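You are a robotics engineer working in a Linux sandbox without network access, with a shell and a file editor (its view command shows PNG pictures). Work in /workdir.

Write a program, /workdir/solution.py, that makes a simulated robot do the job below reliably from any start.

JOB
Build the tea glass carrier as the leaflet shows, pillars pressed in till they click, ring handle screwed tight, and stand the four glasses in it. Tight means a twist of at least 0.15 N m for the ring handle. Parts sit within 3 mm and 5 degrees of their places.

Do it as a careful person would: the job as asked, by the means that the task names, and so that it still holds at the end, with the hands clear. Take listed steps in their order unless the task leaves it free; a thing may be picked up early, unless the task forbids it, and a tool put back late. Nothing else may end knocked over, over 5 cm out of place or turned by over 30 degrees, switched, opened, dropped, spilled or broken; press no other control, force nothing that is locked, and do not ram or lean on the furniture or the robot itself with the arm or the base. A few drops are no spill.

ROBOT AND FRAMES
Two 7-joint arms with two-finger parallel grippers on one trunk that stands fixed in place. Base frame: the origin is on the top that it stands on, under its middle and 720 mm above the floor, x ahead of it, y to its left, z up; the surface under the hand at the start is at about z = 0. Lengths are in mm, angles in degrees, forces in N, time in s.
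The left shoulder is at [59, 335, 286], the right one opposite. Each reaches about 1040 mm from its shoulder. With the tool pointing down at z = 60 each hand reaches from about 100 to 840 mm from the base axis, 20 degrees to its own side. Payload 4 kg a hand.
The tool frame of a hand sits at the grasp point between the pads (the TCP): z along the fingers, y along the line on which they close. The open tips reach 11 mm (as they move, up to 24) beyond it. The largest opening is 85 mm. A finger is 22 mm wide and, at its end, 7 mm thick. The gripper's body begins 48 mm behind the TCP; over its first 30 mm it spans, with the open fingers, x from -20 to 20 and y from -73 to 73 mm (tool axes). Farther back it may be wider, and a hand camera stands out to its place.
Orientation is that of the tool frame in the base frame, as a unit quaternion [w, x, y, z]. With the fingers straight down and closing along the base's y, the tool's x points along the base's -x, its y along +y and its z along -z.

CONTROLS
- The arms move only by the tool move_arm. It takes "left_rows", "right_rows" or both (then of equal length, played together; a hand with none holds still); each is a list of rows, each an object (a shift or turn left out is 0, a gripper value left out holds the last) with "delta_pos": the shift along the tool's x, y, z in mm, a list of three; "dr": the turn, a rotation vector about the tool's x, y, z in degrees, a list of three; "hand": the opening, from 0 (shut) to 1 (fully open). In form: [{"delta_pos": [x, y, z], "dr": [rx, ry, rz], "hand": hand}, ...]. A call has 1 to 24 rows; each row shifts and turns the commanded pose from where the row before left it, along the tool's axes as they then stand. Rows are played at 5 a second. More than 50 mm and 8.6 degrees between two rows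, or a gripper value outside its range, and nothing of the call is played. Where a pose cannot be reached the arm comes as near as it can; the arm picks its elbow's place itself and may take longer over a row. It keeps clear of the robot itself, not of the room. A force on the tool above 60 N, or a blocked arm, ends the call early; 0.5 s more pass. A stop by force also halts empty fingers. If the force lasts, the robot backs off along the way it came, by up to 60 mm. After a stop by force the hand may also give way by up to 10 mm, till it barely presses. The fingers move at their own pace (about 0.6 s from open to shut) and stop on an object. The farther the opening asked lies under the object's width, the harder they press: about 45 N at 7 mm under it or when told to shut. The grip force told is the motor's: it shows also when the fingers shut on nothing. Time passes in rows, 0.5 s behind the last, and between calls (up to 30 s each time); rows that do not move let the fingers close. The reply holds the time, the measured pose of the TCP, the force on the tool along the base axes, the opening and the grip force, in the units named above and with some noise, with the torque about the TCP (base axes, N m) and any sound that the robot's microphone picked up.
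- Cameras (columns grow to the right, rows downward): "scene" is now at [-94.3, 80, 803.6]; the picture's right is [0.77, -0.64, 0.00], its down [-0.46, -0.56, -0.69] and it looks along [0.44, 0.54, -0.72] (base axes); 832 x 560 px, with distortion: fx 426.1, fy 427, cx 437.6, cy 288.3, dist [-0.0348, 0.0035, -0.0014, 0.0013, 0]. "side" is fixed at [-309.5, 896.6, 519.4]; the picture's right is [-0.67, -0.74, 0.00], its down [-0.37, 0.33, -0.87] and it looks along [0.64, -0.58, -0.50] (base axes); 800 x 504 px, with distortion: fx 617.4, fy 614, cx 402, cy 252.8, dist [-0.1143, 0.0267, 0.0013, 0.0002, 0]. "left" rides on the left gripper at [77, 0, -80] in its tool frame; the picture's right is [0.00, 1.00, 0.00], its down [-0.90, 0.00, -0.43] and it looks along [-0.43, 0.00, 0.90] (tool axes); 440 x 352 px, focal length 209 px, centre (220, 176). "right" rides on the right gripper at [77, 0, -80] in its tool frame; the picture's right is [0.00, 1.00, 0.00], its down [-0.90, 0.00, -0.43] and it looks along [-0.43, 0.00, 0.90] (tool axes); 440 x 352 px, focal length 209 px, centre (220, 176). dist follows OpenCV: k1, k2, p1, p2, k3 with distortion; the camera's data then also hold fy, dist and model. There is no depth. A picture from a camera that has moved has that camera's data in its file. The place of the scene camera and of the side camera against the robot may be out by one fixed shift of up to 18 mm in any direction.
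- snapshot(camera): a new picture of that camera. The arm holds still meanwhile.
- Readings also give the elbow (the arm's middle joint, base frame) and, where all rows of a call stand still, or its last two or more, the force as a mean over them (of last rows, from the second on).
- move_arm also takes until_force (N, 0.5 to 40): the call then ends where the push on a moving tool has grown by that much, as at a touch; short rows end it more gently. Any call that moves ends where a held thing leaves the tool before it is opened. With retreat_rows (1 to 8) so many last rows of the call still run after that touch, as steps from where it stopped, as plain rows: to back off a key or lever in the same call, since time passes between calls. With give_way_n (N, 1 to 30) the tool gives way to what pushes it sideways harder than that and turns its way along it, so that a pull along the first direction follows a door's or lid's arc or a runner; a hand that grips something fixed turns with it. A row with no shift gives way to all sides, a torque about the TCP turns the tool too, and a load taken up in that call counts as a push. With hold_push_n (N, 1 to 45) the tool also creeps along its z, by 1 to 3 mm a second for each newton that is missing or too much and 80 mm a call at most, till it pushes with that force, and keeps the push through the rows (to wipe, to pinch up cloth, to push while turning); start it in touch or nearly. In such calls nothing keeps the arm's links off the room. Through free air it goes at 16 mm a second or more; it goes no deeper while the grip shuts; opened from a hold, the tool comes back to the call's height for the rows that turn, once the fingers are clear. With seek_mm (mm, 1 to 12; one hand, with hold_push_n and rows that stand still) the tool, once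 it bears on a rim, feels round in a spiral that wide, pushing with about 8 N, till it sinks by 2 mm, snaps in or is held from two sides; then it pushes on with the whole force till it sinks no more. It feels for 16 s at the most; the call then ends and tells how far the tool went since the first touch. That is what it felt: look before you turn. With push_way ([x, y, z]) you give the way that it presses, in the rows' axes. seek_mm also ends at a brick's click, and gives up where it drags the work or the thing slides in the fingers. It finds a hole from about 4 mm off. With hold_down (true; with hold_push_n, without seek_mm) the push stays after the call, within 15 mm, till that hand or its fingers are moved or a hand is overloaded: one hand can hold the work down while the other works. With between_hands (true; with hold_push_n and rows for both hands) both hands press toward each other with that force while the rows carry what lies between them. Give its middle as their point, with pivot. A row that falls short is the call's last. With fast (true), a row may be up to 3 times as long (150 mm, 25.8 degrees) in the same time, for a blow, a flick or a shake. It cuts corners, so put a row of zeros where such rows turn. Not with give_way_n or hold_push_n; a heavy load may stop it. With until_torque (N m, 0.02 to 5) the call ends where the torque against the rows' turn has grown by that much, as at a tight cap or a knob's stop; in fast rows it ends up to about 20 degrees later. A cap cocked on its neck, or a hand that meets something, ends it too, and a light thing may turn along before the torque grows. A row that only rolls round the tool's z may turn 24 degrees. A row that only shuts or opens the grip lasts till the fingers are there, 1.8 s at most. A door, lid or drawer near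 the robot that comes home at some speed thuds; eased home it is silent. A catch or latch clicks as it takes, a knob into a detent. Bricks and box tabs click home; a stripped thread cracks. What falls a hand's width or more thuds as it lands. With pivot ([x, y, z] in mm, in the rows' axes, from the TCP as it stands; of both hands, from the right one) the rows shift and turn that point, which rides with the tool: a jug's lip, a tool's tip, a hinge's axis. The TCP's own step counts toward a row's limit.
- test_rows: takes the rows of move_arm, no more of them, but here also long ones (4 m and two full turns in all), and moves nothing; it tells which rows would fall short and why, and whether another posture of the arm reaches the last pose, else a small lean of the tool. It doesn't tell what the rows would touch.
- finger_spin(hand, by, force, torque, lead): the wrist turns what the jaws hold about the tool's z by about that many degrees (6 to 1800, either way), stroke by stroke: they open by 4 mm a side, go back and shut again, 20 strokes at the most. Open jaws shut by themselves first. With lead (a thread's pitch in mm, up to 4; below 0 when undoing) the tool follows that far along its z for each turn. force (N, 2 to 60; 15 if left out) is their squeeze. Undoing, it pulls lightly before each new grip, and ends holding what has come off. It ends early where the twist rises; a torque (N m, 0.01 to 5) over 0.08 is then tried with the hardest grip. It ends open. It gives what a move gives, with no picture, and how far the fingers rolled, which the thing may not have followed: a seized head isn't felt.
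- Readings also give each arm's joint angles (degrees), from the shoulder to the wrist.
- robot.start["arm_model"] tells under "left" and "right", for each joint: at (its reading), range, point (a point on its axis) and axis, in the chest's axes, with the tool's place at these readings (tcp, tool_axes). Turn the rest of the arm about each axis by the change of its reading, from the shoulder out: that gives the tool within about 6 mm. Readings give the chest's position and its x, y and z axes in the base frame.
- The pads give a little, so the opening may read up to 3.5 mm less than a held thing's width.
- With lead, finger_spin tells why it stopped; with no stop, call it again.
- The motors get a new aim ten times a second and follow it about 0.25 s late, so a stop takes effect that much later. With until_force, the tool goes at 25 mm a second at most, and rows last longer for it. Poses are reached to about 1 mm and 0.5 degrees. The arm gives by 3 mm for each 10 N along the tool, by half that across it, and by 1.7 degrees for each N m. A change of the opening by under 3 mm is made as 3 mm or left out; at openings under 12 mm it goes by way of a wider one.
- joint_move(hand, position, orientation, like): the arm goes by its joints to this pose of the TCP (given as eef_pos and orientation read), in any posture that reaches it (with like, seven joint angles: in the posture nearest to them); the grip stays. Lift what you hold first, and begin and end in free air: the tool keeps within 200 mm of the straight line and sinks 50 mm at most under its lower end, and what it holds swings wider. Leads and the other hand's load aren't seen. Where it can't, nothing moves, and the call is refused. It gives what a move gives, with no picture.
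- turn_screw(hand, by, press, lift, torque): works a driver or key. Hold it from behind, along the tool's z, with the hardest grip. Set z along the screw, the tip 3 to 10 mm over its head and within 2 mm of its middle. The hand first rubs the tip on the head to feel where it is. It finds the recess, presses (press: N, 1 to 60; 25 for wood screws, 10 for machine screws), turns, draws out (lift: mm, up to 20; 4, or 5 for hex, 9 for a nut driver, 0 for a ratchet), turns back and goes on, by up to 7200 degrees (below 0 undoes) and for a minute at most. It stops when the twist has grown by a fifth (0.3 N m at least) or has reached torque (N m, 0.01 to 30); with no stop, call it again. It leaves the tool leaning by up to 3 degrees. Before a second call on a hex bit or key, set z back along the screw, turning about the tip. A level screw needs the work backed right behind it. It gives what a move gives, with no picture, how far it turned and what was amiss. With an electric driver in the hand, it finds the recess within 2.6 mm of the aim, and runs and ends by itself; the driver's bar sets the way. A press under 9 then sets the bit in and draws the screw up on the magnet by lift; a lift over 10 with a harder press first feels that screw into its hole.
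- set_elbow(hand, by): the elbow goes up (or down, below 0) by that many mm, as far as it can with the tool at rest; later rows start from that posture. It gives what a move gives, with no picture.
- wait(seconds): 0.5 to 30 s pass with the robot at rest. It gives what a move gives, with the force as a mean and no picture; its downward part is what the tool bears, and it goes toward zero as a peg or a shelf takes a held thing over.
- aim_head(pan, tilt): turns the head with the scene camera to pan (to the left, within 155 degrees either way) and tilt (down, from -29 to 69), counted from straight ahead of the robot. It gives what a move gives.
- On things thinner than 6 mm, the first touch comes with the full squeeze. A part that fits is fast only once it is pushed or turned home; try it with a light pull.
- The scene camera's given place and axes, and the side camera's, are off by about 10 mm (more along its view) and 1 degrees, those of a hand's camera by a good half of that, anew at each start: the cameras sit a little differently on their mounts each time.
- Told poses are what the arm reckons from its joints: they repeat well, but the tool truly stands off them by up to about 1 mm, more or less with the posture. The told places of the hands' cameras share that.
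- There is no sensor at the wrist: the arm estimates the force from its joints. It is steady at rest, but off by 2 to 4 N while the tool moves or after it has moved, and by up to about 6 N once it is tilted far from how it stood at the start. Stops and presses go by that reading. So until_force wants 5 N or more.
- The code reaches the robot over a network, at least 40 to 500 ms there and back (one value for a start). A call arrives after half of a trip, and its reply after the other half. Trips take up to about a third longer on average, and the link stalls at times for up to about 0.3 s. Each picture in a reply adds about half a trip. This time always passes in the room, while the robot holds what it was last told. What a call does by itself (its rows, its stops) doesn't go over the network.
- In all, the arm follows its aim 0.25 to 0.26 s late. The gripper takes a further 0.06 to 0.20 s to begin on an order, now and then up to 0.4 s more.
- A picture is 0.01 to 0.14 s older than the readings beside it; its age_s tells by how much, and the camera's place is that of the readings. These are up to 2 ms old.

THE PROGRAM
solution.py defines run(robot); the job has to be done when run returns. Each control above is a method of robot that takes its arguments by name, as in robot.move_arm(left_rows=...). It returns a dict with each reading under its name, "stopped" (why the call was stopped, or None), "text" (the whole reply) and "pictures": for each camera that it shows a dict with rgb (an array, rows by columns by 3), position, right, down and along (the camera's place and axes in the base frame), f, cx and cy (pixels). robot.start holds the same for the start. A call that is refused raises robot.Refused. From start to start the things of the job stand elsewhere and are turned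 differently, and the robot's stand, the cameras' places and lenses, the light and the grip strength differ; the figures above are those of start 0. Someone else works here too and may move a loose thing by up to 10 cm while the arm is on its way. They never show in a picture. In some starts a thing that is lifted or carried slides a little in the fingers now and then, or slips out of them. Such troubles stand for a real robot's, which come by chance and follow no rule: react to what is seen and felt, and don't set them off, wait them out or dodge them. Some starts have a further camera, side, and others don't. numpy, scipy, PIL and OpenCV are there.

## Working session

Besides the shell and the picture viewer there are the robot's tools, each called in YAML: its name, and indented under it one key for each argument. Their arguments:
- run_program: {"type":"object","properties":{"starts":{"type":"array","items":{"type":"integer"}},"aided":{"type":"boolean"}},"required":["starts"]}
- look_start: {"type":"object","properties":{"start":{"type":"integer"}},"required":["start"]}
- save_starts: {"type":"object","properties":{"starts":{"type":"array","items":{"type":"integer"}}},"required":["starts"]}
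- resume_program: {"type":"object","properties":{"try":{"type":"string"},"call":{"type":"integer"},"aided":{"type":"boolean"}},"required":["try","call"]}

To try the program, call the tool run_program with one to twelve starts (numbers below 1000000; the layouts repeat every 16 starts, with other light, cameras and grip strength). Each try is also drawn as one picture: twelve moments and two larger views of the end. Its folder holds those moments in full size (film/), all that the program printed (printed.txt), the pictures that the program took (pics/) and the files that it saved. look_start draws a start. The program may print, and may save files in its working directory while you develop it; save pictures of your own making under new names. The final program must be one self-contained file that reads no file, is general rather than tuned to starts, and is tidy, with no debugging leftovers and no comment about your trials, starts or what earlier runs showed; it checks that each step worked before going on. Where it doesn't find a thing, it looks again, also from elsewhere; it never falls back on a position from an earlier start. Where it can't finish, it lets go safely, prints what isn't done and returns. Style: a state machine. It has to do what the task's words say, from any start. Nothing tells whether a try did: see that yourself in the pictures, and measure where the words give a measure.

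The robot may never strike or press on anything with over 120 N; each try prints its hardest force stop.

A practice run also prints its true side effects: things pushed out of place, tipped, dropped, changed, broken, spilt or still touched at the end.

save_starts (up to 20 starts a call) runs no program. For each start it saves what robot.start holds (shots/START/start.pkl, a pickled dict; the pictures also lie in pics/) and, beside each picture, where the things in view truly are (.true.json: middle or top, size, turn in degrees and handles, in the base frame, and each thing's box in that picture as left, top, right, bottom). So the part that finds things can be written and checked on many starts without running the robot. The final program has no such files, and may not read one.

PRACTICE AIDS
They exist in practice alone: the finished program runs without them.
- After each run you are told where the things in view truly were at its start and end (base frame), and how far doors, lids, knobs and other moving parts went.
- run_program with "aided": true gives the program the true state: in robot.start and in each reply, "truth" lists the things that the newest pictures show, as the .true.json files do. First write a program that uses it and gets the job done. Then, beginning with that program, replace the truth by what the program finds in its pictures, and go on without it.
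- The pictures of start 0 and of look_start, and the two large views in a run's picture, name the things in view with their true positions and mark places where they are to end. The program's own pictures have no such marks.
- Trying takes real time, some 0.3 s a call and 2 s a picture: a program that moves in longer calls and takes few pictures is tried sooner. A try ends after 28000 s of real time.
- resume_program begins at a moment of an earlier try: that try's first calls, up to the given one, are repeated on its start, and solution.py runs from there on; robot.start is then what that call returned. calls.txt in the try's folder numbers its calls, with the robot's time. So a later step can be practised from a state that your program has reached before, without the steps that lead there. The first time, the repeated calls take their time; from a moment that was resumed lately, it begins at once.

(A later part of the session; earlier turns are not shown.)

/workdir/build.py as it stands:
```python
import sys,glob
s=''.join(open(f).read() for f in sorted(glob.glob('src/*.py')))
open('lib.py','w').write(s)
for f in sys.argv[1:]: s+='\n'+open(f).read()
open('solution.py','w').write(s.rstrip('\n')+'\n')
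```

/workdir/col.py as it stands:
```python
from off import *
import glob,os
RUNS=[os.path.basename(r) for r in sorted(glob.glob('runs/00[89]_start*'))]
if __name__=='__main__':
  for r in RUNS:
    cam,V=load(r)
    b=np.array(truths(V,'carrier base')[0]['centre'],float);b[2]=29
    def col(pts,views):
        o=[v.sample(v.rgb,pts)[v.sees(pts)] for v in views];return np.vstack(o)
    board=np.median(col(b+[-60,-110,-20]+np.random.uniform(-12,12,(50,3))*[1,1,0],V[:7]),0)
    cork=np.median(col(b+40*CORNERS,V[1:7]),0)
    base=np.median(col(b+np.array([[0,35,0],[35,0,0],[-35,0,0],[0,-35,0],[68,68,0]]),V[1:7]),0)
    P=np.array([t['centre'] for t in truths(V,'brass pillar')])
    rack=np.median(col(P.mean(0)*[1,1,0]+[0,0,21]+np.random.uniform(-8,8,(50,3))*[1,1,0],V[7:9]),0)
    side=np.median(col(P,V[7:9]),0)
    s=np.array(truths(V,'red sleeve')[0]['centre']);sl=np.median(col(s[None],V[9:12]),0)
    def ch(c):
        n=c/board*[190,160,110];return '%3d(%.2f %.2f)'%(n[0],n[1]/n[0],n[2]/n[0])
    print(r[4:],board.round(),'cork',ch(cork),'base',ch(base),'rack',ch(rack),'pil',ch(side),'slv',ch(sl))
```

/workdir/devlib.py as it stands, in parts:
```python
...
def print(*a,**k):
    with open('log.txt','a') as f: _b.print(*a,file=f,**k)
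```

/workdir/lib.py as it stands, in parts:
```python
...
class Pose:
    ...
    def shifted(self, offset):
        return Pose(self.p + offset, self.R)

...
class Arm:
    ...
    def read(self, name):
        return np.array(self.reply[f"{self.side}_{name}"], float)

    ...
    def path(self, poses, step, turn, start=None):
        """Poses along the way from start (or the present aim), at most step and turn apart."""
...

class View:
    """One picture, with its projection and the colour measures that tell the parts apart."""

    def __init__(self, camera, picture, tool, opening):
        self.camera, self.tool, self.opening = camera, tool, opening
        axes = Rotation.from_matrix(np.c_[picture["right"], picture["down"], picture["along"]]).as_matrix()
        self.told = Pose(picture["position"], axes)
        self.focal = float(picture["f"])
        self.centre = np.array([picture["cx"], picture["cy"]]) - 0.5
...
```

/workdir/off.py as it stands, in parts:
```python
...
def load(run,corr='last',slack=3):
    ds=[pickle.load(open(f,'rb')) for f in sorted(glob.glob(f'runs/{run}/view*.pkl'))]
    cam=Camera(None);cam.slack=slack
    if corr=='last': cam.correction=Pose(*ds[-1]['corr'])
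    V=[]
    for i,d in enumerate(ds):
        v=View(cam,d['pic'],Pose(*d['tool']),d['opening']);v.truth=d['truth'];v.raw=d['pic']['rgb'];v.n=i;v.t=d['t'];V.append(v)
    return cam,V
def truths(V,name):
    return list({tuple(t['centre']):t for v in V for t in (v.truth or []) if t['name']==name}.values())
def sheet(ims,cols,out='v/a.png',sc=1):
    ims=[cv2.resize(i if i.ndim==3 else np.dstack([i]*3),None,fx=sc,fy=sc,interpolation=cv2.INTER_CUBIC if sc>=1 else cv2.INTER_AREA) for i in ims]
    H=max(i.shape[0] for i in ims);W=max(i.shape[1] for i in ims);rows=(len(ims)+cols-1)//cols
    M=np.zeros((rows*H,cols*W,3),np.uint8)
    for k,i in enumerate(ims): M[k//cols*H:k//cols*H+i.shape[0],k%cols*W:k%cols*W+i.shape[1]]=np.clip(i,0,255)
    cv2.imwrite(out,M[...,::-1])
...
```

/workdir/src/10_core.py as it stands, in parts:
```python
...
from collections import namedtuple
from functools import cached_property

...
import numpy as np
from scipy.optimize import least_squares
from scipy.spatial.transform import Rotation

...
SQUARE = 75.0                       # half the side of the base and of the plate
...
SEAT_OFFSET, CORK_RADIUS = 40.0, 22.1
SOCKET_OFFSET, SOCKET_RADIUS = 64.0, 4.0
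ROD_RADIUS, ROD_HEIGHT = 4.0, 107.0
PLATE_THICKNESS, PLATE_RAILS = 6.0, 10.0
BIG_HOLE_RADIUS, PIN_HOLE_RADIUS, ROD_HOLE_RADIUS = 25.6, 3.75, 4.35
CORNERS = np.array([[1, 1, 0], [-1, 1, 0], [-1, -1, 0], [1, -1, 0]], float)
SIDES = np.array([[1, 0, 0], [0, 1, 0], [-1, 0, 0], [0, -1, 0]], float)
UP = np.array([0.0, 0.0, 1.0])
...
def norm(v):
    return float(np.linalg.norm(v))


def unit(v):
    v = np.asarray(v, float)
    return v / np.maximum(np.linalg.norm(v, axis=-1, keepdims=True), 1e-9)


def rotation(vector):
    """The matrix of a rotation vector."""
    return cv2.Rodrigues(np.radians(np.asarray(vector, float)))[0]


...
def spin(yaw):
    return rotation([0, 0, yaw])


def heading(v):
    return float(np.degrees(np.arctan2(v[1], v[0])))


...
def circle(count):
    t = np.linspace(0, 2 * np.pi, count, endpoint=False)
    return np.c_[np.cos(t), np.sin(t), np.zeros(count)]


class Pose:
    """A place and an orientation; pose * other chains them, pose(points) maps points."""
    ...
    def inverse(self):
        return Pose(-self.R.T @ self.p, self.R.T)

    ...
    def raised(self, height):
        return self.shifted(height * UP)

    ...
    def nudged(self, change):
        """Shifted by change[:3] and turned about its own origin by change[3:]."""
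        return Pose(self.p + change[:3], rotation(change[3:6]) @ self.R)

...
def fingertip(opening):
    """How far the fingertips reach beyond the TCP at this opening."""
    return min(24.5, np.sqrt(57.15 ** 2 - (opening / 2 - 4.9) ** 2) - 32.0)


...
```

View /workdir/v/a.png

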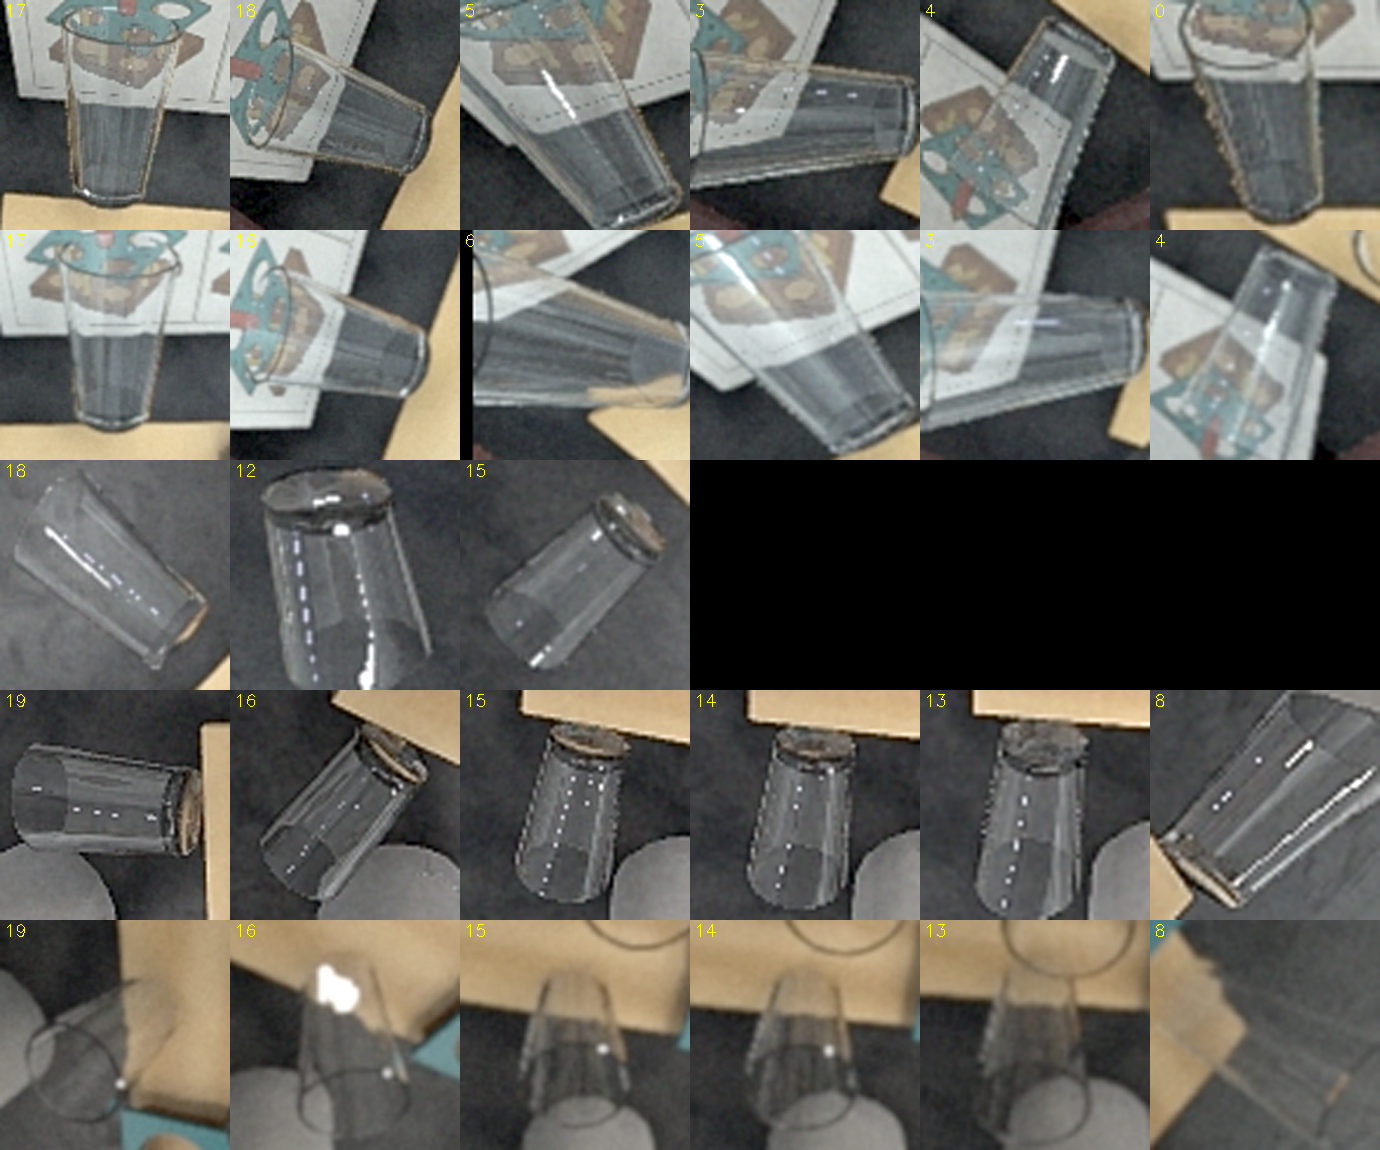

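```bash
cd /workdir && cat > src/30_camera.py <<'E'
# ---------------------------------------------------------------------------------------------
# Pictures
# ---------------------------------------------------------------------------------------------

class Camera:
    """The hand camera, with its corrections for colour and for how it sits on its mount."""

    def __init__(self, arm):
        self.arm = arm
        self.correction = Pose()
        self.gain = np.ones(3, np.float32)
        self.slack = 16             # pixels by which the fingers may be off their computed outline

    def look(self):
        picture = self.arm.robot.snapshot(camera=self.arm.side)["pictures"][self.arm.side]
        return View(self, picture, self.arm.pose, self.arm.opening)

    def balance(self, views, base):
        """Sets the gain so that the cork discs of the base show in their known colour."""
        cork = base(np.vstack([SEAT_OFFSET * c + 8 * circle(8) for c in CORNERS]))
        seen = np.vstack([v.sample(v.rgb, cork)[v.sees(cork)] for v in views])
        self.gain = (CORK_COLOUR / np.median(seen, axis=0)).astype(np.float32)


class View:
    """One picture, with its projection and the colour measures that tell the parts apart."""

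    MIXES = {"light": (0, 1, 0), "warm": (1, 0, -1), "brass": (0, 0.66, -1), "red": (1, -2, 1)}

    def __init__(self, camera, picture, tool, opening):
        self.camera, self.tool, self.opening = camera, tool, opening
        axes = Rotation.from_matrix(np.c_[picture["right"], picture["down"], picture["along"]]).as_matrix()
        self.told = Pose(picture["position"], axes)
        self.focal = float(picture["f"])
        self.centre = np.array([picture["cx"], picture["cy"]]) - 0.5
        self.rgb = cv2.GaussianBlur(np.asarray(picture["rgb"], np.float32), (0, 0), 0.6)
        self._kept = {}

    @property
    def pose(self):
        return self.told * self.camera.correction

    def project(self, points):
        pose = self.pose
        local = (points - pose.p) @ pose.R
        return local[..., :2] / np.maximum(local[..., 2:], 1.0) * self.focal + self.centre

    def on_level(self, pixel, z):
        """Where the ray through a pixel meets the level z."""
        ray = self.pose.R @ np.r_[(np.asarray(pixel) - self.centre) / self.focal, 1]
        return self.pose.p + ray * (z - self.pose.p[2]) / ray[2]

    def sample(self, image, points):
        return sample(image, self.project(points))

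    def sees(self, points):
        return self.sample(self.free(), points) > 0.99

    @kept
    def free(self):
        """1 where the hand does not hide the scene."""
        mask = np.zeros(self.rgb.shape[:2], np.uint8)
        for piece in self.project(self.tool(hand_outline(self.opening))):
            cv2.fillConvexPoly(mask, cv2.convexHull(np.clip(piece, -4000, 4000).round().astype(np.int32)), 1)
        mask = cv2.dilate(mask, cv2.getStructuringElement(cv2.MORPH_ELLIPSE, (2 * self.camera.slack + 1,) * 2))
        return np.pad(1.0 - mask[2:-2, 2:-2], 2).astype(np.float32)

    @kept
    def measure(self, name):
        """A picture in which the material of this name stands out."""
        rgb = self.rgb * self.camera.gain
        if name == "clear":
            return 70 * np.log(rgb.mean(2) + 20)
        return rgb @ np.array(self.MIXES[name], np.float32)

    @kept
    def mask(self, name):
        """From 0 to 1: how surely each pixel shows the teal plate, brass or the red sleeve."""
        red, green, blue = np.moveaxis(self.rgb * self.camera.gain, 2, 0)
        if name == "teal":
            return np.clip(((green + blue) / 2 - red) / (green + 12) / 0.2 - 0.8, 0, 1)
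        if name == "brass":
            return np.clip((self.measure(name) - 0.04 * green - 4) / 10, 0, 1) * (red > green)
        return np.clip((self.measure(name) - 0.2 * red - 10) / 14, 0, 1) * (red > blue)

    @kept
    def grain(self, name, blur):
        """The direction of the edges (as a doubled angle, fading where they are weak), and free()."""
        image = self.measure(name) if name == "clear" else 40 * self.mask(name)
        gx, gy = (cv2.Sobel(image, cv2.CV_32F, *order, scale=1 / 8) for order in ((1, 0), (0, 1)))
        xx, yy, xy = (cv2.GaussianBlur(p, (0, 0), blur) for p in (gx * gx, gy * gy, gx * gy))
        weight = self.free() / (xx + yy + 3)
        return np.dstack([(xx - yy) * weight, 2 * xy * weight, self.free()])


def hand_outline(opening):
    """Convex pieces that cover what the hand camera sees of the hand."""
    tip, half = fingertip(opening), opening / 2
    finger = [[(x, y, z) for x in (-11, 11) for y, z in
               ((half, tip), (half + 7, tip), (half + 14, tip - 9), (half + 14, tip - 38), (half, tip - 38))],
              [(x, y, z) for x in (-17, 17) for y, z in
               ((half + 1, tip - 38), (half + 31, tip - 46), (72, -85), (10, -85), (min(half + 1, 12), -66))]]
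    palm = [(x, y, z) for x in (-20, 20) for y, z in ((-26, -47), (26, -47), (40, -85), (0, -85), (-40, -85))]
    return np.array(finger + (np.array(finger) * [1, -1, 1]).tolist() + [palm], float)


def sample(image, pixels):
    """The image's values at these (column, row) places; 0 outside the picture."""
    flat = np.asarray(pixels, np.float32).reshape(-1, 2)
    padded = np.zeros((-len(flat) % 1024 + len(flat) or 1024, 2), np.float32)
    padded[:len(flat)] = flat
    values = cv2.remap(image, padded.reshape(-1, 1024, 2), None, cv2.INTER_LINEAR)
    return values.reshape((-1,) + image.shape[2:])[:len(flat)].reshape(pixels.shape[:-1] + image.shape[2:])


def level_grid(centre, half, cell, z):
    """A square of points on the level z; rows run along x and columns along y."""
    steps = np.arange(-half, half + cell / 2, cell)
    x, y = np.meshgrid(centre[0] + steps, centre[1] + steps, indexing="ij")
    return np.dstack([x, y, np.full_like(x, z)])


E
cat > src/35_shapes.py <<'E'
# ---------------------------------------------------------------------------------------------
# Shapes. An outline is an array of (point, direction along the edge, direction outward), in the
# shape's own frame and for an eye in that frame; the shape's measure falls going outward.
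# ---------------------------------------------------------------------------------------------

def round_edge(centre, radius, count):
    radial = circle(count)
    return np.stack([centre + radius * radial, np.cross(UP, radial), np.sign(radius) * abs(radial) *
                     np.sign(radial)], axis=1)


def straight_edge(start, end, outward, count):
    points = np.linspace(start, end, 2 * count + 1)[1::2]
    return np.stack(np.broadcast_arrays(points, unit(end - start), outward), axis=1)


class Base:
    """Its origin is the middle of its top."""
    name, measure = "base", "light"

    def outline(self, eye):
        corks = [round_edge(SEAT_OFFSET * c, CORK_RADIUS, 28) for c in CORNERS]
        sockets = [round_edge(SOCKET_OFFSET * s, SOCKET_RADIUS, 10) * [[1], [1], [-1]] for s in SIDES]
        return np.vstack(corks + sockets)


class Plate:
    """Its origin is the middle of its top."""
    name, measure = "plate", "cool"

    def outline(self, eye):
        holes = [round_edge(SEAT_OFFSET * c, BIG_HOLE_RADIUS, 28) * [[1], [1], [-1]] for c in CORNERS]
        sides = [straight_edge(SQUARE * s - 68 * np.cross(UP, s), SQUARE * s + 68 * np.cross(UP, s), s, 12)
                 for s in SIDES]
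        edges = np.vstack(holes + sides)
        wall_shows = ((eye - edges[:, 0]) * edges[:, 2]).sum(1) > 0
        edges[wall_shows, 0, 2] -= PLATE_THICKNESS
        return edges


class Turned:
    """A part made of cones (low z, low radius, high z, high radius), with its origin at mid-length."""

    def __init__(self, name, measure, cones, lying_tilt=90.0):
        self.name, self.measure, self.cones, self.lying_tilt = name, measure, cones, lying_tilt
        self.half = -cones[0][0]
        self.radius = max(max(r0, r1) for _, r0, _, r1 in cones)

    def pieces(self, eye):
        for z0, r0, z1, r1 in self.cones:
            slope, bearing = (r1 - r0) / (z1 - z0), heading(eye)
            limit = (r0 + slope * (eye[2] - z0)) / max(norm(eye[:2]), 1e-6)
            for z, r, end_shows in ((z0, r0, eye[2] < z0), (z1, r1, eye[2] > z1)):
                edge = round_edge(z * UP, r, int(10 + r))
                side_shows = edge[:, 2] @ spin(bearing)[:, 0] > limit
                edge[:, 2] += (z - (z0 + z1) / 2) / (z1 - z0) * UP * side_shows[:, None]
                yield edge if self.measure == "clear" and z == z1 else edge[side_shows != end_shows]
            for sign in (-1, 1) if abs(limit) < 1 else ():
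                out = spin(bearing + sign * np.degrees(np.arccos(limit)))[:, 0]
                length = (z1 - z0) * np.sqrt(1 - unit(eye)[2] ** 2)
                yield straight_edge(r0 * out + z0 * UP, r1 * out + z1 * UP, out, int(length / 5 + 1))

    def contains(self, points):
        r, z = np.hypot(points[..., 0], points[..., 1]), points[..., 2]
        return np.any([(abs(2 * z - z0 - z1) < z1 - z0 - 0.4) & (r < r0 + (r1 - r0) * (z - z0) / (z1 - z0) - 0.4)
                       for z0, r0, z1, r1 in self.cones], axis=0)

    def outline(self, eye):
        edges = np.vstack(list(self.pieces(eye)))
        if self.measure == "clear":
            return edges
        rays = edges[:, :1] + np.linspace(-60, 60, 49)[:, None] * unit(edges[:, :1] - eye)
        return edges[~self.contains(rays).any(1)]

    @cached_property
    def skin(self):
        """Points that cover the surface."""
        return np.vstack([r * circle(int(6 + r / 2)) + z * UP for z0, r0, z1, r1 in self.cones
                          for z, r in np.linspace((z0, r0), (z1, r1), int((z1 - z0) / 9 + 2))])

    def resting(self, level, tilt, bearing):
        """Its pose at the origin when it touches the level, with its top tilted toward the bearing."""
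        pose = Pose(R=spin(bearing) @ rotation([0, tilt, 0]))
        return pose.raised(level - pose(self.skin)[:, 2].min())


class Handle(Turned):
    """The hub with the ring on top of it, in its yz plane."""

    RING_Z, RING_RADIUS, WIRE_RADIUS = 7.0, 20.0, 3.0

    def wire(self, count):
        radial = circle(count)[:, [2, 0, 1]]
        return self.RING_Z * UP + self.RING_RADIUS * radial, np.cross([1, 0, 0], radial)

    def pieces(self, eye):
        yield from super().pieces(eye)
        middle, along = self.wire(28)
        across = unit(np.cross(along, middle - eye))
        for out in (across, -across):
            yield np.stack([middle + self.WIRE_RADIUS * out, along, out], axis=1)

    def contains(self, points):
        off_ring = np.hypot(points[..., 1], points[..., 2] - self.RING_Z) - self.RING_RADIUS
        return super().contains(points) | (np.hypot(off_ring, points[..., 0]) < self.WIRE_RADIUS - 0.4)

    @cached_property
    def skin(self):
        middle, _ = self.wire(16)
        return np.vstack([Turned.skin.func(self)] + [middle + [x, 0, 0] for x in (-3, 3)] +
                         [middle + self.WIRE_RADIUS * unit(middle - self.RING_Z * UP)])


BASE, PLATE = Base(), Plate()
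PILLAR = Turned("pillar", "brass", [(-28.5, 3.8, -19.5, 3.8), (-19.5, 7, 22.5, 7), (22.5, 3.4, 28.5, 3.4)])
SLEEVE = Turned("sleeve", "red", [(-25, 10.8, 25, 10.8)])
HANDLE = Handle("ring handle", "brass", [(-30, 13, -14, 13)], lying_tilt=103.0)
GLASS = Turned("glass", "clear", [(-42.5, 20, 42.5, 27)], lying_tilt=85.0)


# ---------------------------------------------------------------------------------------------
# Matching shapes to pictures
# ---------------------------------------------------------------------------------------------

Trace = namedtuple("Trace", "points pixels normals expected")
Sighting = namedtuple("Sighting", "pose support seen")


def seen_outline(view, shape, pose):
    """A shape's outline points, with their pixels and outward unit normals in the picture."""
    edges = shape.outline(pose.inverse()(view.pose.p))
    pixels, along, outward = (view.project(pose(edges[:, 0] + 0.2 * d)) for d in (0, edges[:, 1], edges[:, 2]))
    normals = unit(along - pixels)[:, ::-1] * [1, -1]
    return edges[:, 0], pixels, normals * np.where((normals * (outward - pixels)).sum(1) < 0, -1, 1)[:, None]


def doubled(normals):
    return np.c_[normals[:, 0] ** 2 - normals[:, 1] ** 2, 2 * normals[:, 0] * normals[:, 1]]


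def agreement(views, shape, pose, shifts, blur):
    """For each shift of the pose: how well the edges in the pictures run along the shape's outline."""
    total, seen, expected = 0.0, 0.0, 0
    for view in views:
        points, _, normals = seen_outline(view, shape, pose)
        grain = view.sample(view.grain(shape.measure, blur), pose(points) + shifts[:, None])
        total = total + np.einsum("snk,nk->s", grain[..., :2], doubled(normals))
        seen, expected = seen + grain[..., 2].sum(1), expected + len(points)
    return total / (seen + 0.2 * expected)


def trace_outline(view, shape, pose, reach):
    """Looks for a shape's outline up to reach pixels to either side of where it is expected."""
    points, pixels, normals = seen_outline(view, shape, pose)
    offsets = np.arange(-reach - 1, reach + 1.01, 0.5)
    across = pixels[:, None] + offsets[:, None] * normals[:, None]
    if shape.measure == "clear":
        strength = np.einsum("nok,nk->no", sample(view.grain("clear", 1.0), across)[..., :2], doubled(normals))
        strength, floor = strength * (1 - 0.3 * (offsets / reach) ** 2), 0.25
    else:
        profile = sample(view.measure(shape.measure), across)
        strength, offsets, floor = profile[:, :-3] - profile[:, 3:], offsets[:-3] + 0.75, 4.0
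    best = np.clip(strength.argmax(1), 1, strength.shape[1] - 2)
    before, peak, after = (strength[np.arange(len(best)), best + k] for k in (-1, 0, 1))
    shift = offsets[best] + 0.25 * (after - before) / np.maximum(2 * peak - before - after, 1e-6)
    seen = sample(view.free(), pixels) > 0.99
    found = seen & (peak >= np.maximum(before, after)) & (peak > floor)
    return Trace(points[found], (pixels + shift[:, None] * normals)[found], normals[found], int(seen.sum()))


def fit_outlines(views, shape, place, spread, reaches):
    """Fits the parameters x of the shape's pose place(x, view), from 0 and with about this spread.

    Also returns the share of the visible outline points that were found in place, and their number.
    """
    spread = np.asarray(spread, float)
    x = np.zeros(len(spread))
    for reach in reaches:
        traces = [trace_outline(v, shape, place(x, v), reach) for v in views]

        def misses(x):
            return np.concatenate([((v.project(place(x, v)(t.points)) - t.pixels) * t.normals).sum(1)
                                   for v, t in zip(views, traces)])

        now = misses(x)
        slopes = np.array([(misses(x + 0.01 * step) - now) / 0.01 for step in np.diag(spread)]).T
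        change = np.zeros(len(x))
        for _ in range(6):
            weights = 1 / (1 + ((now + slopes @ change) / max(0.4, reach / 5)) ** 2)
            change = -np.linalg.solve(slopes.T * weights @ slopes + np.eye(len(x)),
                                      slopes.T * weights @ now + x / spread)
        x = x + change * spread
    seen = sum(t.expected for t in traces)
    return x, float((abs(misses(x)) < 1.0).sum() / max(seen, 1)), seen


LEVEL = (6, 6, 0.05, 0.05, 0.05, 4)         # spreads of a part that is known to rest flat at its height
LOOSE = (6, 6, 3, 6, 6, 6)


def fit_pose(views, shape, pose, spread, reaches=(5, 3, 2, 2)):
    x, support, seen = fit_outlines(views, shape, lambda x, view: pose.nudged(x), spread, reaches)
    return Sighting(pose.nudged(x), support, seen)


def calibrate(camera, views, base):
    """Finds the camera's mount from several views of the base, and returns the base's sighting."""
    start = camera.correction

    def place(x, view):
        camera.correction = start.nudged(x[6:])
        return base.nudged(x[:6])

    spread = (8, 8, 0.1, 0.01, 0.01, 3, 6, 6, 6, 0.8, 0.8, 0.8)
    x, support, seen = fit_outlines(views, BASE, place, spread, (12, 12, 8, 4, 2, 2))
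    return Sighting(place(x, None), support, seen)


E
cat > src/40_square.py <<'E'
def spot_square(view, z, shape):
    """The best match of the base or the plate with its top on the level z: (score, pose)."""
    cell = 3.0
    grid = level_grid(view.on_level(view.centre, z), 450, cell, z)
    free, teal = view.sample(view.free(), grid), view.sample(view.mask("teal"), grid)
    light = view.measure("light")
    image = teal if shape is PLATE else view.sample(light, grid) / (light.mean() + 1)
    patch = level_grid((0, 0), 84, cell, 0)

    def mean(values, mask):
        return cv2.filter2D(values * free, -1, mask.astype(np.float32) / mask.sum(), borderType=cv2.BORDER_CONSTANT)

    best = (0.0, None)
    for yaw in range(-45, 45, 5):
        local = abs(patch @ spin(yaw))[..., :2]
        disc = np.linalg.norm(local - SEAT_OFFSET, axis=2) < (BIG_HOLE_RADIUS if shape is PLATE else CORK_RADIUS)
        body = (local.max(2) < SQUARE) & ~disc
        masks = (body, ~body) if shape is PLATE else (disc, body)
        shown = [np.maximum(mean(1, m), 0.01) for m in masks]
        high, low = (mean(image, m) / s for m, s in zip(masks, shown))
        scatter = sum(mean(image ** 2, m) / s for m, s in zip(masks, shown)) - high ** 2 - low ** 2
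        score = (high - low) / np.sqrt(abs(scatter) + (high - low) ** 2 + 0.02) * np.sqrt(np.minimum(*shown))
        if shape is BASE:
            score *= mean(teal, body) < 0.1
        at = np.unravel_index(score.argmax(), score.shape)
        if score[at] > best[0]:
            best = (float(score[at]), Pose(grid[at], spin(yaw)))
    return best


E
python3 - <<'E'
import re
s=open('/workdir/src/10_core.py').read()
s=s.replace("from functools import cached_property","from functools import cached_property, wraps").replace("from scipy.optimize import least_squares\n","")
s=s.replace("SOCKET_OFFSET, SOCKET_RADIUS","CORK_COLOUR = np.array([170.0, 134.0, 87.0])\nSOCKET_OFFSET, SOCKET_RADIUS",1)
open('/workdir/src/10_core.py','w').write(s)
s=open('/workdir/src/30_camera.py').read()
s=s.replace('''class View:''','''def kept(method):
    """Keeps what a method of a view returns, for as long as the camera's settings stay."""
    @wraps(method)
    def keeping(view, *args):
        key = (method.__name__, args, view.camera.slack, tuple(view.camera.gain))
        if key not in view.store:
            view.store[key] = method(view, *args)
        return view.store[key]
    return keeping


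class View:''').replace("self._kept = {}","self.store = {}").replace('"warm": (1, 0, -1)','"cool": (-1, 0, 1)')
open('/workdir/src/30_camera.py','w').write(s)
s=open('/workdir/src/35_shapes.py').read()
s=s.replace("""np.cross(UP, radial), np.sign(radius) * abs(radial) *
                     np.sign(radial)], axis=1)""","np.cross(UP, radial), radial], axis=1)")
open('/workdir/src/35_shapes.py','w').write(s)
E
python3 build.py && cat > o1.py <<'E'
from col import *
import time,pickle
out={}
for r in RUNS:
    cam,V=load(r,corr=None,slack=16);t=time.time()
    s,base=spot_square(V[0],29,BASE);s2,plate=spot_square(V[0],25,PLATE)
    c=calibrate(cam,V[:7],base);cam.slack=3;cam.balance(V[:7],c.pose)
    p=fit_pose([V[0],V[12]],PLATE,plate,LEVEL,(10,6,3,2))
    out[r]=(cam.correction.p,cam.correction.R,cam.gain)
    print(r,'%.1fs'%(time.time()-t),c.pose.p-truths(V,'carrier base')[0]['centre'],'%.2f %.2f'%(c.pose.yaw,c.support),'|',p.pose.p-truths(V,'teal hole plate')[0]['centre'],'%.2f %.2f'%(p.pose.yaw,p.support),cam.gain)
pickle.dump(out,open('cal.pkl','wb'))
E
python3 o1.py
```

```text
008_start16 1.4s [  0.45  -0.88 -43.95] 0.04 0.99 | [-0.06 -0.75  3.  ] 0.05 0.96 [1.07 1.07 1.05]
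008_start26 1.4s [ -0.61  -0.64 -43.94] 0.41 0.99 | [-0.99 -0.23  3.01] 0.34 0.98 [1.29 1.32 1.28]
009_start14 1.4s [ -0.36   0.03 -44.  ] 0.18 0.99 | [-1.06  0.26  3.01] 0.18 0.99 [1.16 1.1  1.07]
009_start17 1.4s [ -0.02  -1.08 -43.9 ] 0.15 0.99 | [-0.38 -1.07  3.01] 0.05 0.95 [1.24 1.29 1.31]
009_start19 1.4s [  0.26  -0.06 -43.98] -0.02 0.98 | [-0.52  0.6   3.  ] -0.01 0.99 [1.   0.93 0.86]
009_start20 1.5s [ -0.53  -1.52 -43.91] 0.07 0.99 | [-1.06 -0.92  3.01] 0.01 0.98 [1.18 1.08 1.03]
009_start25 1.4s [ -0.31   0.23 -43.97] 0.10 0.99 | [-0.61  0.67  3.01] 0.11 1.00 [1.31 1.37 1.41]
009_start27 1.4s [ -0.6   -0.45 -44.05] -0.05 0.98 | [-0.97 -0.35  3.  ] -0.12 0.97 [1.08 1.14 1.16]
009_start31 1.5s [ -0.24   0.77 -43.92] 0.11 0.99 | [-0.58  0.61  3.01] 0.09 0.95 [1.18 1.23 1.2 ]
009_start7 1.5s [  0.84  -0.94 -43.94] 0.20 0.99 | [ 0.26 -0.6   3.01] 0.12 0.99 [0.87 0.92 0.98]
```

```bash
cd /workdir && cat > src/45_search.py <<'E'
def colour_share(views, shape, pose):
    """How much of a coloured part's surface shows its colour, as a mean over the views."""
    points = pose(0.85 * shape.skin if shape is not HANDLE else shape.skin)
    shown = sum((v.sample(v.mask(shape.measure) * v.free(), points)).sum() for v in views)
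    return shown / max(sum(v.sample(v.free(), points).sum() for v in views), 1)


def search(views, shape, rests, places, tries):
    """Sightings of the shape in one of these resting poses at any of the places (level shifts)."""
    guesses = []
    tiles = np.floor((places - places.min(0)) / 90).astype(int) @ [1, 100, 0]
    for tile in np.unique(tiles):
        here = places[tiles == tile]
        middle = here.mean(0)
        near = sorted((v for v in views if v.sees(middle + 30 * SIDES + 30 * UP).mean() > 0.4),
                      key=lambda v: norm(v.pose.p - middle))[:5]
        for rest in rests if len(near) > 1 else ():
            scores = agreement(near, shape, rest.shifted(middle), here - middle, 1.6)
            for _ in range(2):
                best = here[scores.argmax()]
                guesses.append((scores.max(), rest.shifted(best), near))
                scores[np.linalg.norm(here - best, axis=1) < 2 * shape.radius] = -1
    tried, sightings = [], []
    for _, pose, near in sorted(guesses, key=lambda guess: -guess[0]):
        if len(tried) < tries and sum(norm(pose.p - p) < 1.5 * shape.radius for p in tried) < 3:
            tried.append(pose.p)
            sighting = fit_pose(near, shape, pose, LEVEL if pose.tilt < 1 else LOOSE)
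            score = agreement(near, shape, sighting.pose, np.zeros((1, 3)), 1.0)[0]
            sightings.append((score, sighting, _))
    return sorted(sightings, key=lambda s: -s[0])


E
python3 build.py && cat > o2.py <<'E'
from col import *
import time,pickle,sys
CAL=pickle.load(open('cal.pkl','rb'))
def ld(r):
    cam,V=load(r);p,R,g=CAL[r];cam.correction=Pose(p,R);cam.gain=g;return cam,V
if __name__=='__main__':
  for r in RUNS:
    cam,V=ld(r);t=time.time()
    b=np.array(truths(V,'carrier base')[0]['centre'],float)*[1,1,0]
    g=level_grid(b+[-100,0,0],270,3,0).reshape(-1,3)
    T=truths(V,'tea glass')
    S=search(V,GLASS,[GLASS.resting(9,0,0),GLASS.resting(0,0,0)],g,24)
    t1=time.time()-t;t=time.time()
    S+=search(V,GLASS,[GLASS.resting(0,tl,a) for tl in (85,45) for a in range(0,360,15)],g[g[:,1]>b[1]+80],24)
    S.sort(key=lambda s:-s[0]);o=[];kept_=[]
    for sc,s,s0 in S:
        if any(norm(s.pose.p-k)<35 for k in kept_):continue
        kept_.append(s.pose.p)
        tt=min(T,key=lambda t:norm(t['centre']-s.pose.p));d=s.pose.p-tt['centre']
        if len(o)<6:o.append('%.2f/%.2f/%.2f t%d %s'%(s0,sc,s.support,s.pose.tilt,'(%.0f,%.0f,%.0f)%d'%(*d,tt['tilt']) if norm(d)<30 else 'X'))
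    print(r[4:],'%.0fs %.0fs'%(t1,time.time()-t),' | '.join(o))
E
python3 o2.py
```

```text
start16 2s 12s 0.58/0.62/0.90 t0 (0,-1,-0)0 | 0.55/0.60/0.88 t0 (-0,0,-0)0 | 0.48/0.54/0.81 t42 (1,-1,0)42 | 0.39/0.47/0.79 t84 (-1,-1,0)85 | 0.33/0.31/0.53 t45 X | 0.29/0.31/0.50 t83 X
start26 2s 11s 0.59/0.64/0.93 t0 (-1,-1,-1)0 | 0.62/0.62/0.81 t0 (-1,0,-0)0 | 0.50/0.56/0.82 t82 (-4,-1,-1)85 | 0.53/0.56/0.84 t0 (-2,-1,-0)0 | 0.37/0.35/0.57 t44 X | 0.28/0.33/0.54 t85 X
start14 2s 11s 0.66/0.68/0.97 t0 (-1,1,-1)0 | 0.57/0.61/0.85 t0 (-1,0,-0)0 | 0.46/0.51/0.79 t45 (-0,1,-0)46 | 0.37/0.40/0.67 t0 (-1,-0,-0)0 | 0.27/0.35/0.51 t84 X | 0.29/0.34/0.56 t84 X
start17 2s 11s 0.62/0.62/0.82 t0 (1,1,-1)0 | 0.56/0.60/0.91 t0 (1,-1,-0)0 | 0.53/0.55/0.83 t0 (-0,-2,-0)0 | 0.37/0.41/0.67 t0 (-0,-2,-0)0 | 0.32/0.33/0.51 t83 X | 0.23/0.31/0.52 t84 X
start19 2s 11s 0.68/0.72/0.95 t0 (-0,0,-1)0 | 0.55/0.57/0.86 t0 (-0,0,-0)0 | 0.42/0.48/0.73 t42 (1,-0,1)44 | 0.32/0.36/0.71 t0 (-0,0,-0)0 | 0.28/0.35/0.61 t83 X | 0.32/0.34/0.54 t84 X
start20 2s 11s 0.58/0.62/0.94 t0 (-0,-1,-1)0 | 0.55/0.58/0.86 t0 (-1,-2,-0)0 | 0.43/0.49/0.74 t43 (-0,-2,1)44 | 0.41/0.47/0.78 t0 (-0,-1,-0)0 | 0.34/0.40/0.65 t44 X | 0.31/0.32/0.48 t81 X
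start25 2s 11s 0.49/0.58/0.86 t0 (0,1,-0)0 | 0.55/0.57/0.90 t0 (-1,0,-1)0 | 0.53/0.55/0.82 t0 (-0,-0,-0)0 | 0.30/0.37/0.66 t44 X | 0.31/0.36/0.72 t0 (-0,-0,-0)0 | 0.27/0.31/0.53 t85 X
start27 2s 11s 0.60/0.64/0.93 t0 (-1,-0,-0)0 | 0.59/0.62/0.90 t0 (-0,-0,-0)0 | 0.34/0.51/0.82 t44 (-1,0,-0)44 | 0.45/0.48/0.75 t0 (-1,-1,-0)0 | 0.32/0.39/0.63 t84 X | 0.33/0.33/0.51 t83 X
start31 2s 12s 0.62/0.63/0.87 t0 (-0,2,-0)0 | 0.51/0.62/0.93 t0 (-1,1,-0)0 | 0.55/0.57/0.88 t0 (-0,1,-0)0 | 0.41/0.49/0.78 t83 (-3,1,-1)85 | 0.27/0.34/0.52 t84 X | 0.29/0.31/0.56 t88 X
start7 2s 11s 0.61/0.62/0.87 t0 (1,1,-0)0 | 0.55/0.60/0.95 t0 (1,-0,-0)0 | 0.50/0.51/0.78 t0 (-0,-0,-0)0 | 0.31/0.36/0.67 t0 (0,-1,-0)0 | 0.30/0.33/0.60 t42 X | 0.33/0.33/0.51 t83 X
```

```bash
cd /workdir && cat > o3.py <<'E'
from o2 import *
res={}
for r in RUNS:
    cam,V=ld(r)
    b=np.array(truths(V,'carrier base')[0]['centre'],float)*[1,1,0]
    g=level_grid(b+[-100,0,0],270,4,0).reshape(-1,3)
    T=truths(V,'tea glass')
    S=search(V,GLASS,[GLASS.resting(9,0,0),GLASS.resting(0,0,0)],g,24)
    S+=search(V,GLASS,[GLASS.resting(0,tl,a) for tl in (85,45) for a in range(0,360,15)],g,40)
    S.sort(key=lambda s:-s[0]);kept_=[];res[r]=[]
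    for sc,s,s0 in S:
        if any(norm(s.pose.p-k)<35 for k in kept_):continue
        kept_.append(s.pose.p)
        tt=min(T,key=lambda t:norm(t['centre']-s.pose.p));d=s.pose.p-tt['centre']
        res[r].append((sc,s.pose.p,s.pose.R,norm(d)<10))
pickle.dump(res,open('gl.pkl','wb'))
E
python3 o3.py; cat > o4.py <<'E'
from o2 import *
res=pickle.load(open('gl.pkl','rb'));rows=[]
for r in RUNS:
    cam,V=ld(r)
    b=np.array(truths(V,'carrier base')[0]['centre'],float)*[1,1,0]
    for sc,p,R,ok in res[r][:9]:
        pose=Pose(p,R)
        near=sorted((v for v in V if v.sees(p+30*SIDES).mean()>0.4),key=lambda v:norm(v.pose.p-p))[:7]
        P=[];A=[]
        for v in near:
            pts,px,n=seen_outline(v,GLASS,pose);gr=sample(v.grain('clear',1.0),px);s=gr[:,2]>.99
            P.append(pts[s]);A.append((gr[:,:2]*doubled(n)).sum(1)[s])
        P=np.vstack(P);A=np.concatenate(A)
        rim=P[:,2]>42;foot=P[:,2]<-42;side=~rim&~foot
        q=(np.degrees(np.arctan2(P[:,1],P[:,0]))//90)%4
        rq=sorted(A[rim&(q==k)].mean() for k in range(4))
        rows.append((ok,sc,A[rim].mean(),A[side].mean(),A[foot].mean(),*rq,pose.tilt,*(p-b)[:2]))
rows=np.array(rows,float);T=rows[rows[:,0]==1];F=rows[rows[:,0]==0]
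print(T[np.argsort(T[:,1])][:9]);print(F[np.argsort(-F[:,1])][:14])
for name,f in (('rim',lambda a:a[:,2]),('rim*side',lambda a:np.sqrt(abs(a[:,2]*a[:,3]))),('rq01',lambda a:a[:,5:7].mean(1)),('mix',lambda a:a[:,5:7].mean(1)+.5*a[:,3]+.2*a[:,4])):
    print(name,np.sort(f(T))[:5],np.sort(f(F))[::-1][:5])
E
python3 o4.py
```

```text
[[   1.      0.36    0.36    0.55    0.26    0.27    0.3     0.4     0.5     0.   -238.7   161.33]
 [   1.      0.36    0.49    0.62    0.36    0.41    0.48    0.51    0.55    0.   -223.07  163.23]
 [   1.      0.36    0.38    0.53    0.35    0.33    0.36    0.42    0.43    0.01 -240.14  139.68]
 [   1.      0.4     0.43    0.58    0.32    0.24    0.41    0.5     0.52    0.   -221.95  118.19]
 [   1.      0.41    0.51    0.62    0.27    0.47    0.5     0.53    0.56    0.   -243.93  171.38]
 [   1.      0.47    0.54    0.64    0.44    0.44    0.51    0.55    0.67    0.   -236.59  169.82]
 [   1.      0.47    0.32    0.74    0.7     0.13    0.16    0.5     0.54   84.74 -322.98  169.42]
 [   1.      0.48    0.33    0.71    0.74    0.2     0.32    0.33    0.43   42.75  117.81  144.51]
 [   1.      0.49    0.57    0.69    0.46    0.43    0.54    0.62    0.68    0.   -216.48  153.71]]
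[[   0.      0.44    0.42    0.68    0.65    0.15    0.44    0.52    0.69   90.04  170.93 -151.41]
 [   0.      0.41    0.35    0.64    0.6     0.17    0.32    0.48    0.51   87.93  170.59 -150.71]
 [   0.      0.41    0.34    0.73    0.63    0.21    0.34    0.4     0.43   88.71  170.13 -154.07]
 [   0.      0.41    0.3     0.72    0.7     0.21    0.24    0.38    0.38   87.49  170.99 -153.52]
 [   0.      0.41    0.29    0.63    0.6     0.12    0.24    0.27    0.54   87.6   168.8  -154.3 ]
 [   0.      0.41    0.38    0.69    0.63    0.14    0.4     0.47    0.61   88.97  168.29 -155.76]
 [   0.      0.4     0.4     0.5     0.07    0.32    0.34    0.38    0.55   44.27 -262.2   142.54]
 [   0.      0.39    0.29    0.71    0.67    0.14    0.35    0.35    0.4    88.92  164.25 -162.36]
 [   0.      0.39    0.45    0.3     0.44    0.17    0.42    0.66    0.66   46.36   94.85  199.54]
 [   0.      0.39    0.59    0.17    0.32    0.3     0.59    0.73    0.75   43.11  -71.23  178.5 ]
 [   0.      0.38    0.45    0.52    0.36    0.22    0.31    0.37    0.88   85.47  172.4  -146.39]
 [   0.      0.37    0.23    0.46    0.53   -0.07   -0.01    0.25    0.56   47.12  163.54 -153.96]
 [   0.      0.36    0.65    0.29    0.01    0.5     0.54    0.66    0.87   84.29   38.57  109.22]
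 [   0.      0.36    0.31    0.73   -0.11    0.09    0.21    0.36    0.57   82.61  105.65 -113.59]]
rim [0.32 0.33 0.36 0.38 0.41] [0.65 0.6  0.6  0.6  0.6 ]
rim*side [0.45 0.45 0.48 0.49 0.5 ] [0.54 0.51 0.5  0.49 0.48]
rq01 [0.14 0.24 0.25 0.26 0.29] [0.52 0.48 0.47 0.45 0.44]
mix [0.62 0.66 0.68 0.68 0.76] [0.77 0.77 0.74 0.73 0.72]
```

```bash
cd /workdir && python3 - <<'E'
import json,glob,numpy as np
for s in range(16):
    T={}
    for f in glob.glob(f'shots/{s}/pics/*.true.json'):
        for t in json.load(open(f)): T[(t['name'],tuple(t['centre']))]=t
    P=[np.array(k[1]) for k in T if k[0]=='teal hole plate']
    if not P: P=[np.mean([k[1] for k in T if k[0]=='brass pillar'],0)+[4.5,145.5,0]]
    o=P[0]*[1,1,0]-[249,225,0]
    def L(n): return ' '.join('(%d,%d%s)'%(*(np.array(k[1])-o)[:2],',t%d'%t['tilt'] if t['tilt'] and n!='x' else '') for k,t in sorted(T.items()) if k[0]==n)
    print(s,o[:2],'S',L('red sleeve'),'R',L('ring handle'),'G',L('tea glass'),'leaf',L('glass carrier leaflet'),'bowl',L('sugar bowl lid'))
E
python3 - <<'E'
import sys;sys.path.insert(0,'/workdir');import os;os.chdir('/workdir')
from o2 import *
for r in RUNS[:6]:
    cam,V=ld(r);print(r,[(t['centre'],t['size'],t['yaw'],t['tilt']) for n in ('pale parts board','glass carrier leaflet') for t in truths(V,n)],truths(V,'teal hole plate')[0]['centre'])
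cam,V=ld('009_start20');g=level_grid([342,225],290,0.7,9)[::-1,::-1];sheet([V[0].sample(V[0].rgb,g)*1.2],1)
E
```

```text
008_start16 [([342.0, 425.0, 11.0], [430.0, 340.0, 21.0], -90.0, 0), ([665.0, 425.0, 133.0], [420.0, 193.0, 265.0], -90.0, 0)] [249.0, 425.0, 22.0]
008_start26 [([342.0, 225.0, 11.0], [430.0, 340.0, 21.0], -90.0, 0), ([662.0, 220.0, 133.0], [420.0, 193.0, 265.0], -90.0, 0)] [249.0, 225.0, 22.0]
009_start14 [([342.0, 225.0, 11.0], [430.0, 340.0, 21.0], -90.0, 0), ([665.0, 225.0, 133.0], [420.0, 193.0, 265.0], -90.0, 0)] [249.0, 225.0, 22.0]
009_start17 [([342.0, 225.0, 11.0], [430.0, 340.0, 21.0], -90.0, 0), ([665.0, 225.0, 133.0], [420.0, 193.0, 265.0], -90.0, 0)] [249.0, 225.0, 22.0]
009_start19 [([342.0, 175.0, 11.0], [430.0, 340.0, 21.0], -90.0, 0), ([662.0, 173.0, 133.0], [420.0, 193.0, 265.0], -90.0, 0)] [249.0, 175.0, 22.0]
009_start20 [([342.0, 225.0, 11.0], [430.0, 340.0, 21.0], -90.0, 0), ([665.0, 225.0, 133.0], [420.0, 193.0, 265.0], -90.0, 0)] [249.0, 225.0, 22.0]Traceback (most recent call last):
  File "<stdin>", line 5, in <module>
TypeError: string indices must be integers, not 'str'
```

```bash
cd /workdir && cat > lay.py <<'E'
import json,glob,numpy as np
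for s in range(16):
    T={}
    for f in glob.glob(f'shots/{s}/pics/*.true.json'):
        d=json.load(open(f));d=d['things'] if isinstance(d,dict) else d
        for t in d: T[(t['name'],tuple(t['centre']))]=t
    P=[np.array(k[1]) for k in T if k[0]=='teal hole plate']
    if not P: P=[np.mean([k[1] for k in T if k[0]=='brass pillar'],0)+[4.5,145.5,0]]
    o=P[0]*[1,1,0]-[249,225,0]
    def L(n): return ' '.join('(%d,%d%s)'%(*(np.array(k[1])-o)[:2],',t%d'%t['tilt'] if t['tilt'] and n!='x' else '') for k,t in sorted(T.items()) if k[0]==n)
    print(s,o[:2],'S',L('red sleeve'),'R',L('ring handle'),'G',L('tea glass'),'bowl',L('sugar bowl lid'))
E
python3 lay.py; python3 - <<'E'
import sys;sys.path.insert(0,'/workdir');import os;os.chdir('/workdir')
from o2 import *
cam,V=ld('009_start20');g=level_grid([342,225],290,0.8,9)[::-1,::-1];g2=level_grid([250,170],145,0.4,19)[::-1,::-1];sheet([V[0].sample(V[0].rgb,g)*1.2,V[7].sample(V[7].rgb,g2)*1.4],2)
E
```

```text
0 [  0. 200.] S (504,52) R (397,87,t103) G (107,395,t85) (309,405) (384,380) (551,362,t42) bowl (550,-75)
1 [0. 0.] S (538,137) R (514,49,t91) G (185,398) (299,380) (384,380) (469,380) bowl 
2 [0. 0.] S (493,107) R (384,33,t103) G (203,349) (299,380) (384,380) (460,354) bowl 
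3 [  0. -50.] S (537,70,t90) R (411,50,t103) G (206,388) (299,380) (429,342) (546,369,t44) bowl 
4 [0. 0.] S (373,64) R (490,56,t103) G (193,396) (299,380) (401,363) (549,370,t44) bowl 
5 [0. 0.] S (487,12) R (366,70,t103) G (198,396) (306,350) (384,380) (494,387) bowl 
6 [ 0. 50.] S (534,87) R (395,31,t103) G (206,403) (299,380) (384,380) (458,374) bowl (550,-75)
7 [0. 0.] S (506,19) R (393,16,t111) G (190,387) (273,371) (384,380) (469,380) bowl (550,-75)
8 [0. 0.] S (472,67) R (421,104,t103) G (210,406) (291,364) (382,395) (499,361) bowl 
9 [0. 0.] S (458,107) R (511,7,t99) G (189,365) (290,358) (384,380) (508,390) bowl 
10 [0. 0.] S (500,86) R (401,61,t103) G (125,426,t85) (299,380) (403,367) (480,350) bowl 
11 [-50. -50.] S (421,107) R (504,40,t105) G (214,380) (299,380) (391,406) (550,395,t44) bowl 
12 [0. 0.] S (494,94) R (397,91,t103) G (211,393) (312,362) (396,403) (497,344) bowl 
13 [-50. -50.] S (506,27) R (450,30,t103) G (214,380) (299,380) (384,352) (483,372) bowl 
14 [0. 0.] S (481,23) R (526,59,t91) G (208,344) (299,380) (392,359) (548,378,t46) bowl (550,-75)
15 [0. 0.] S (499,113) R (484,20,t91) G (130,406,t85) (299,380) (420,386) (506,340) bowl 
```

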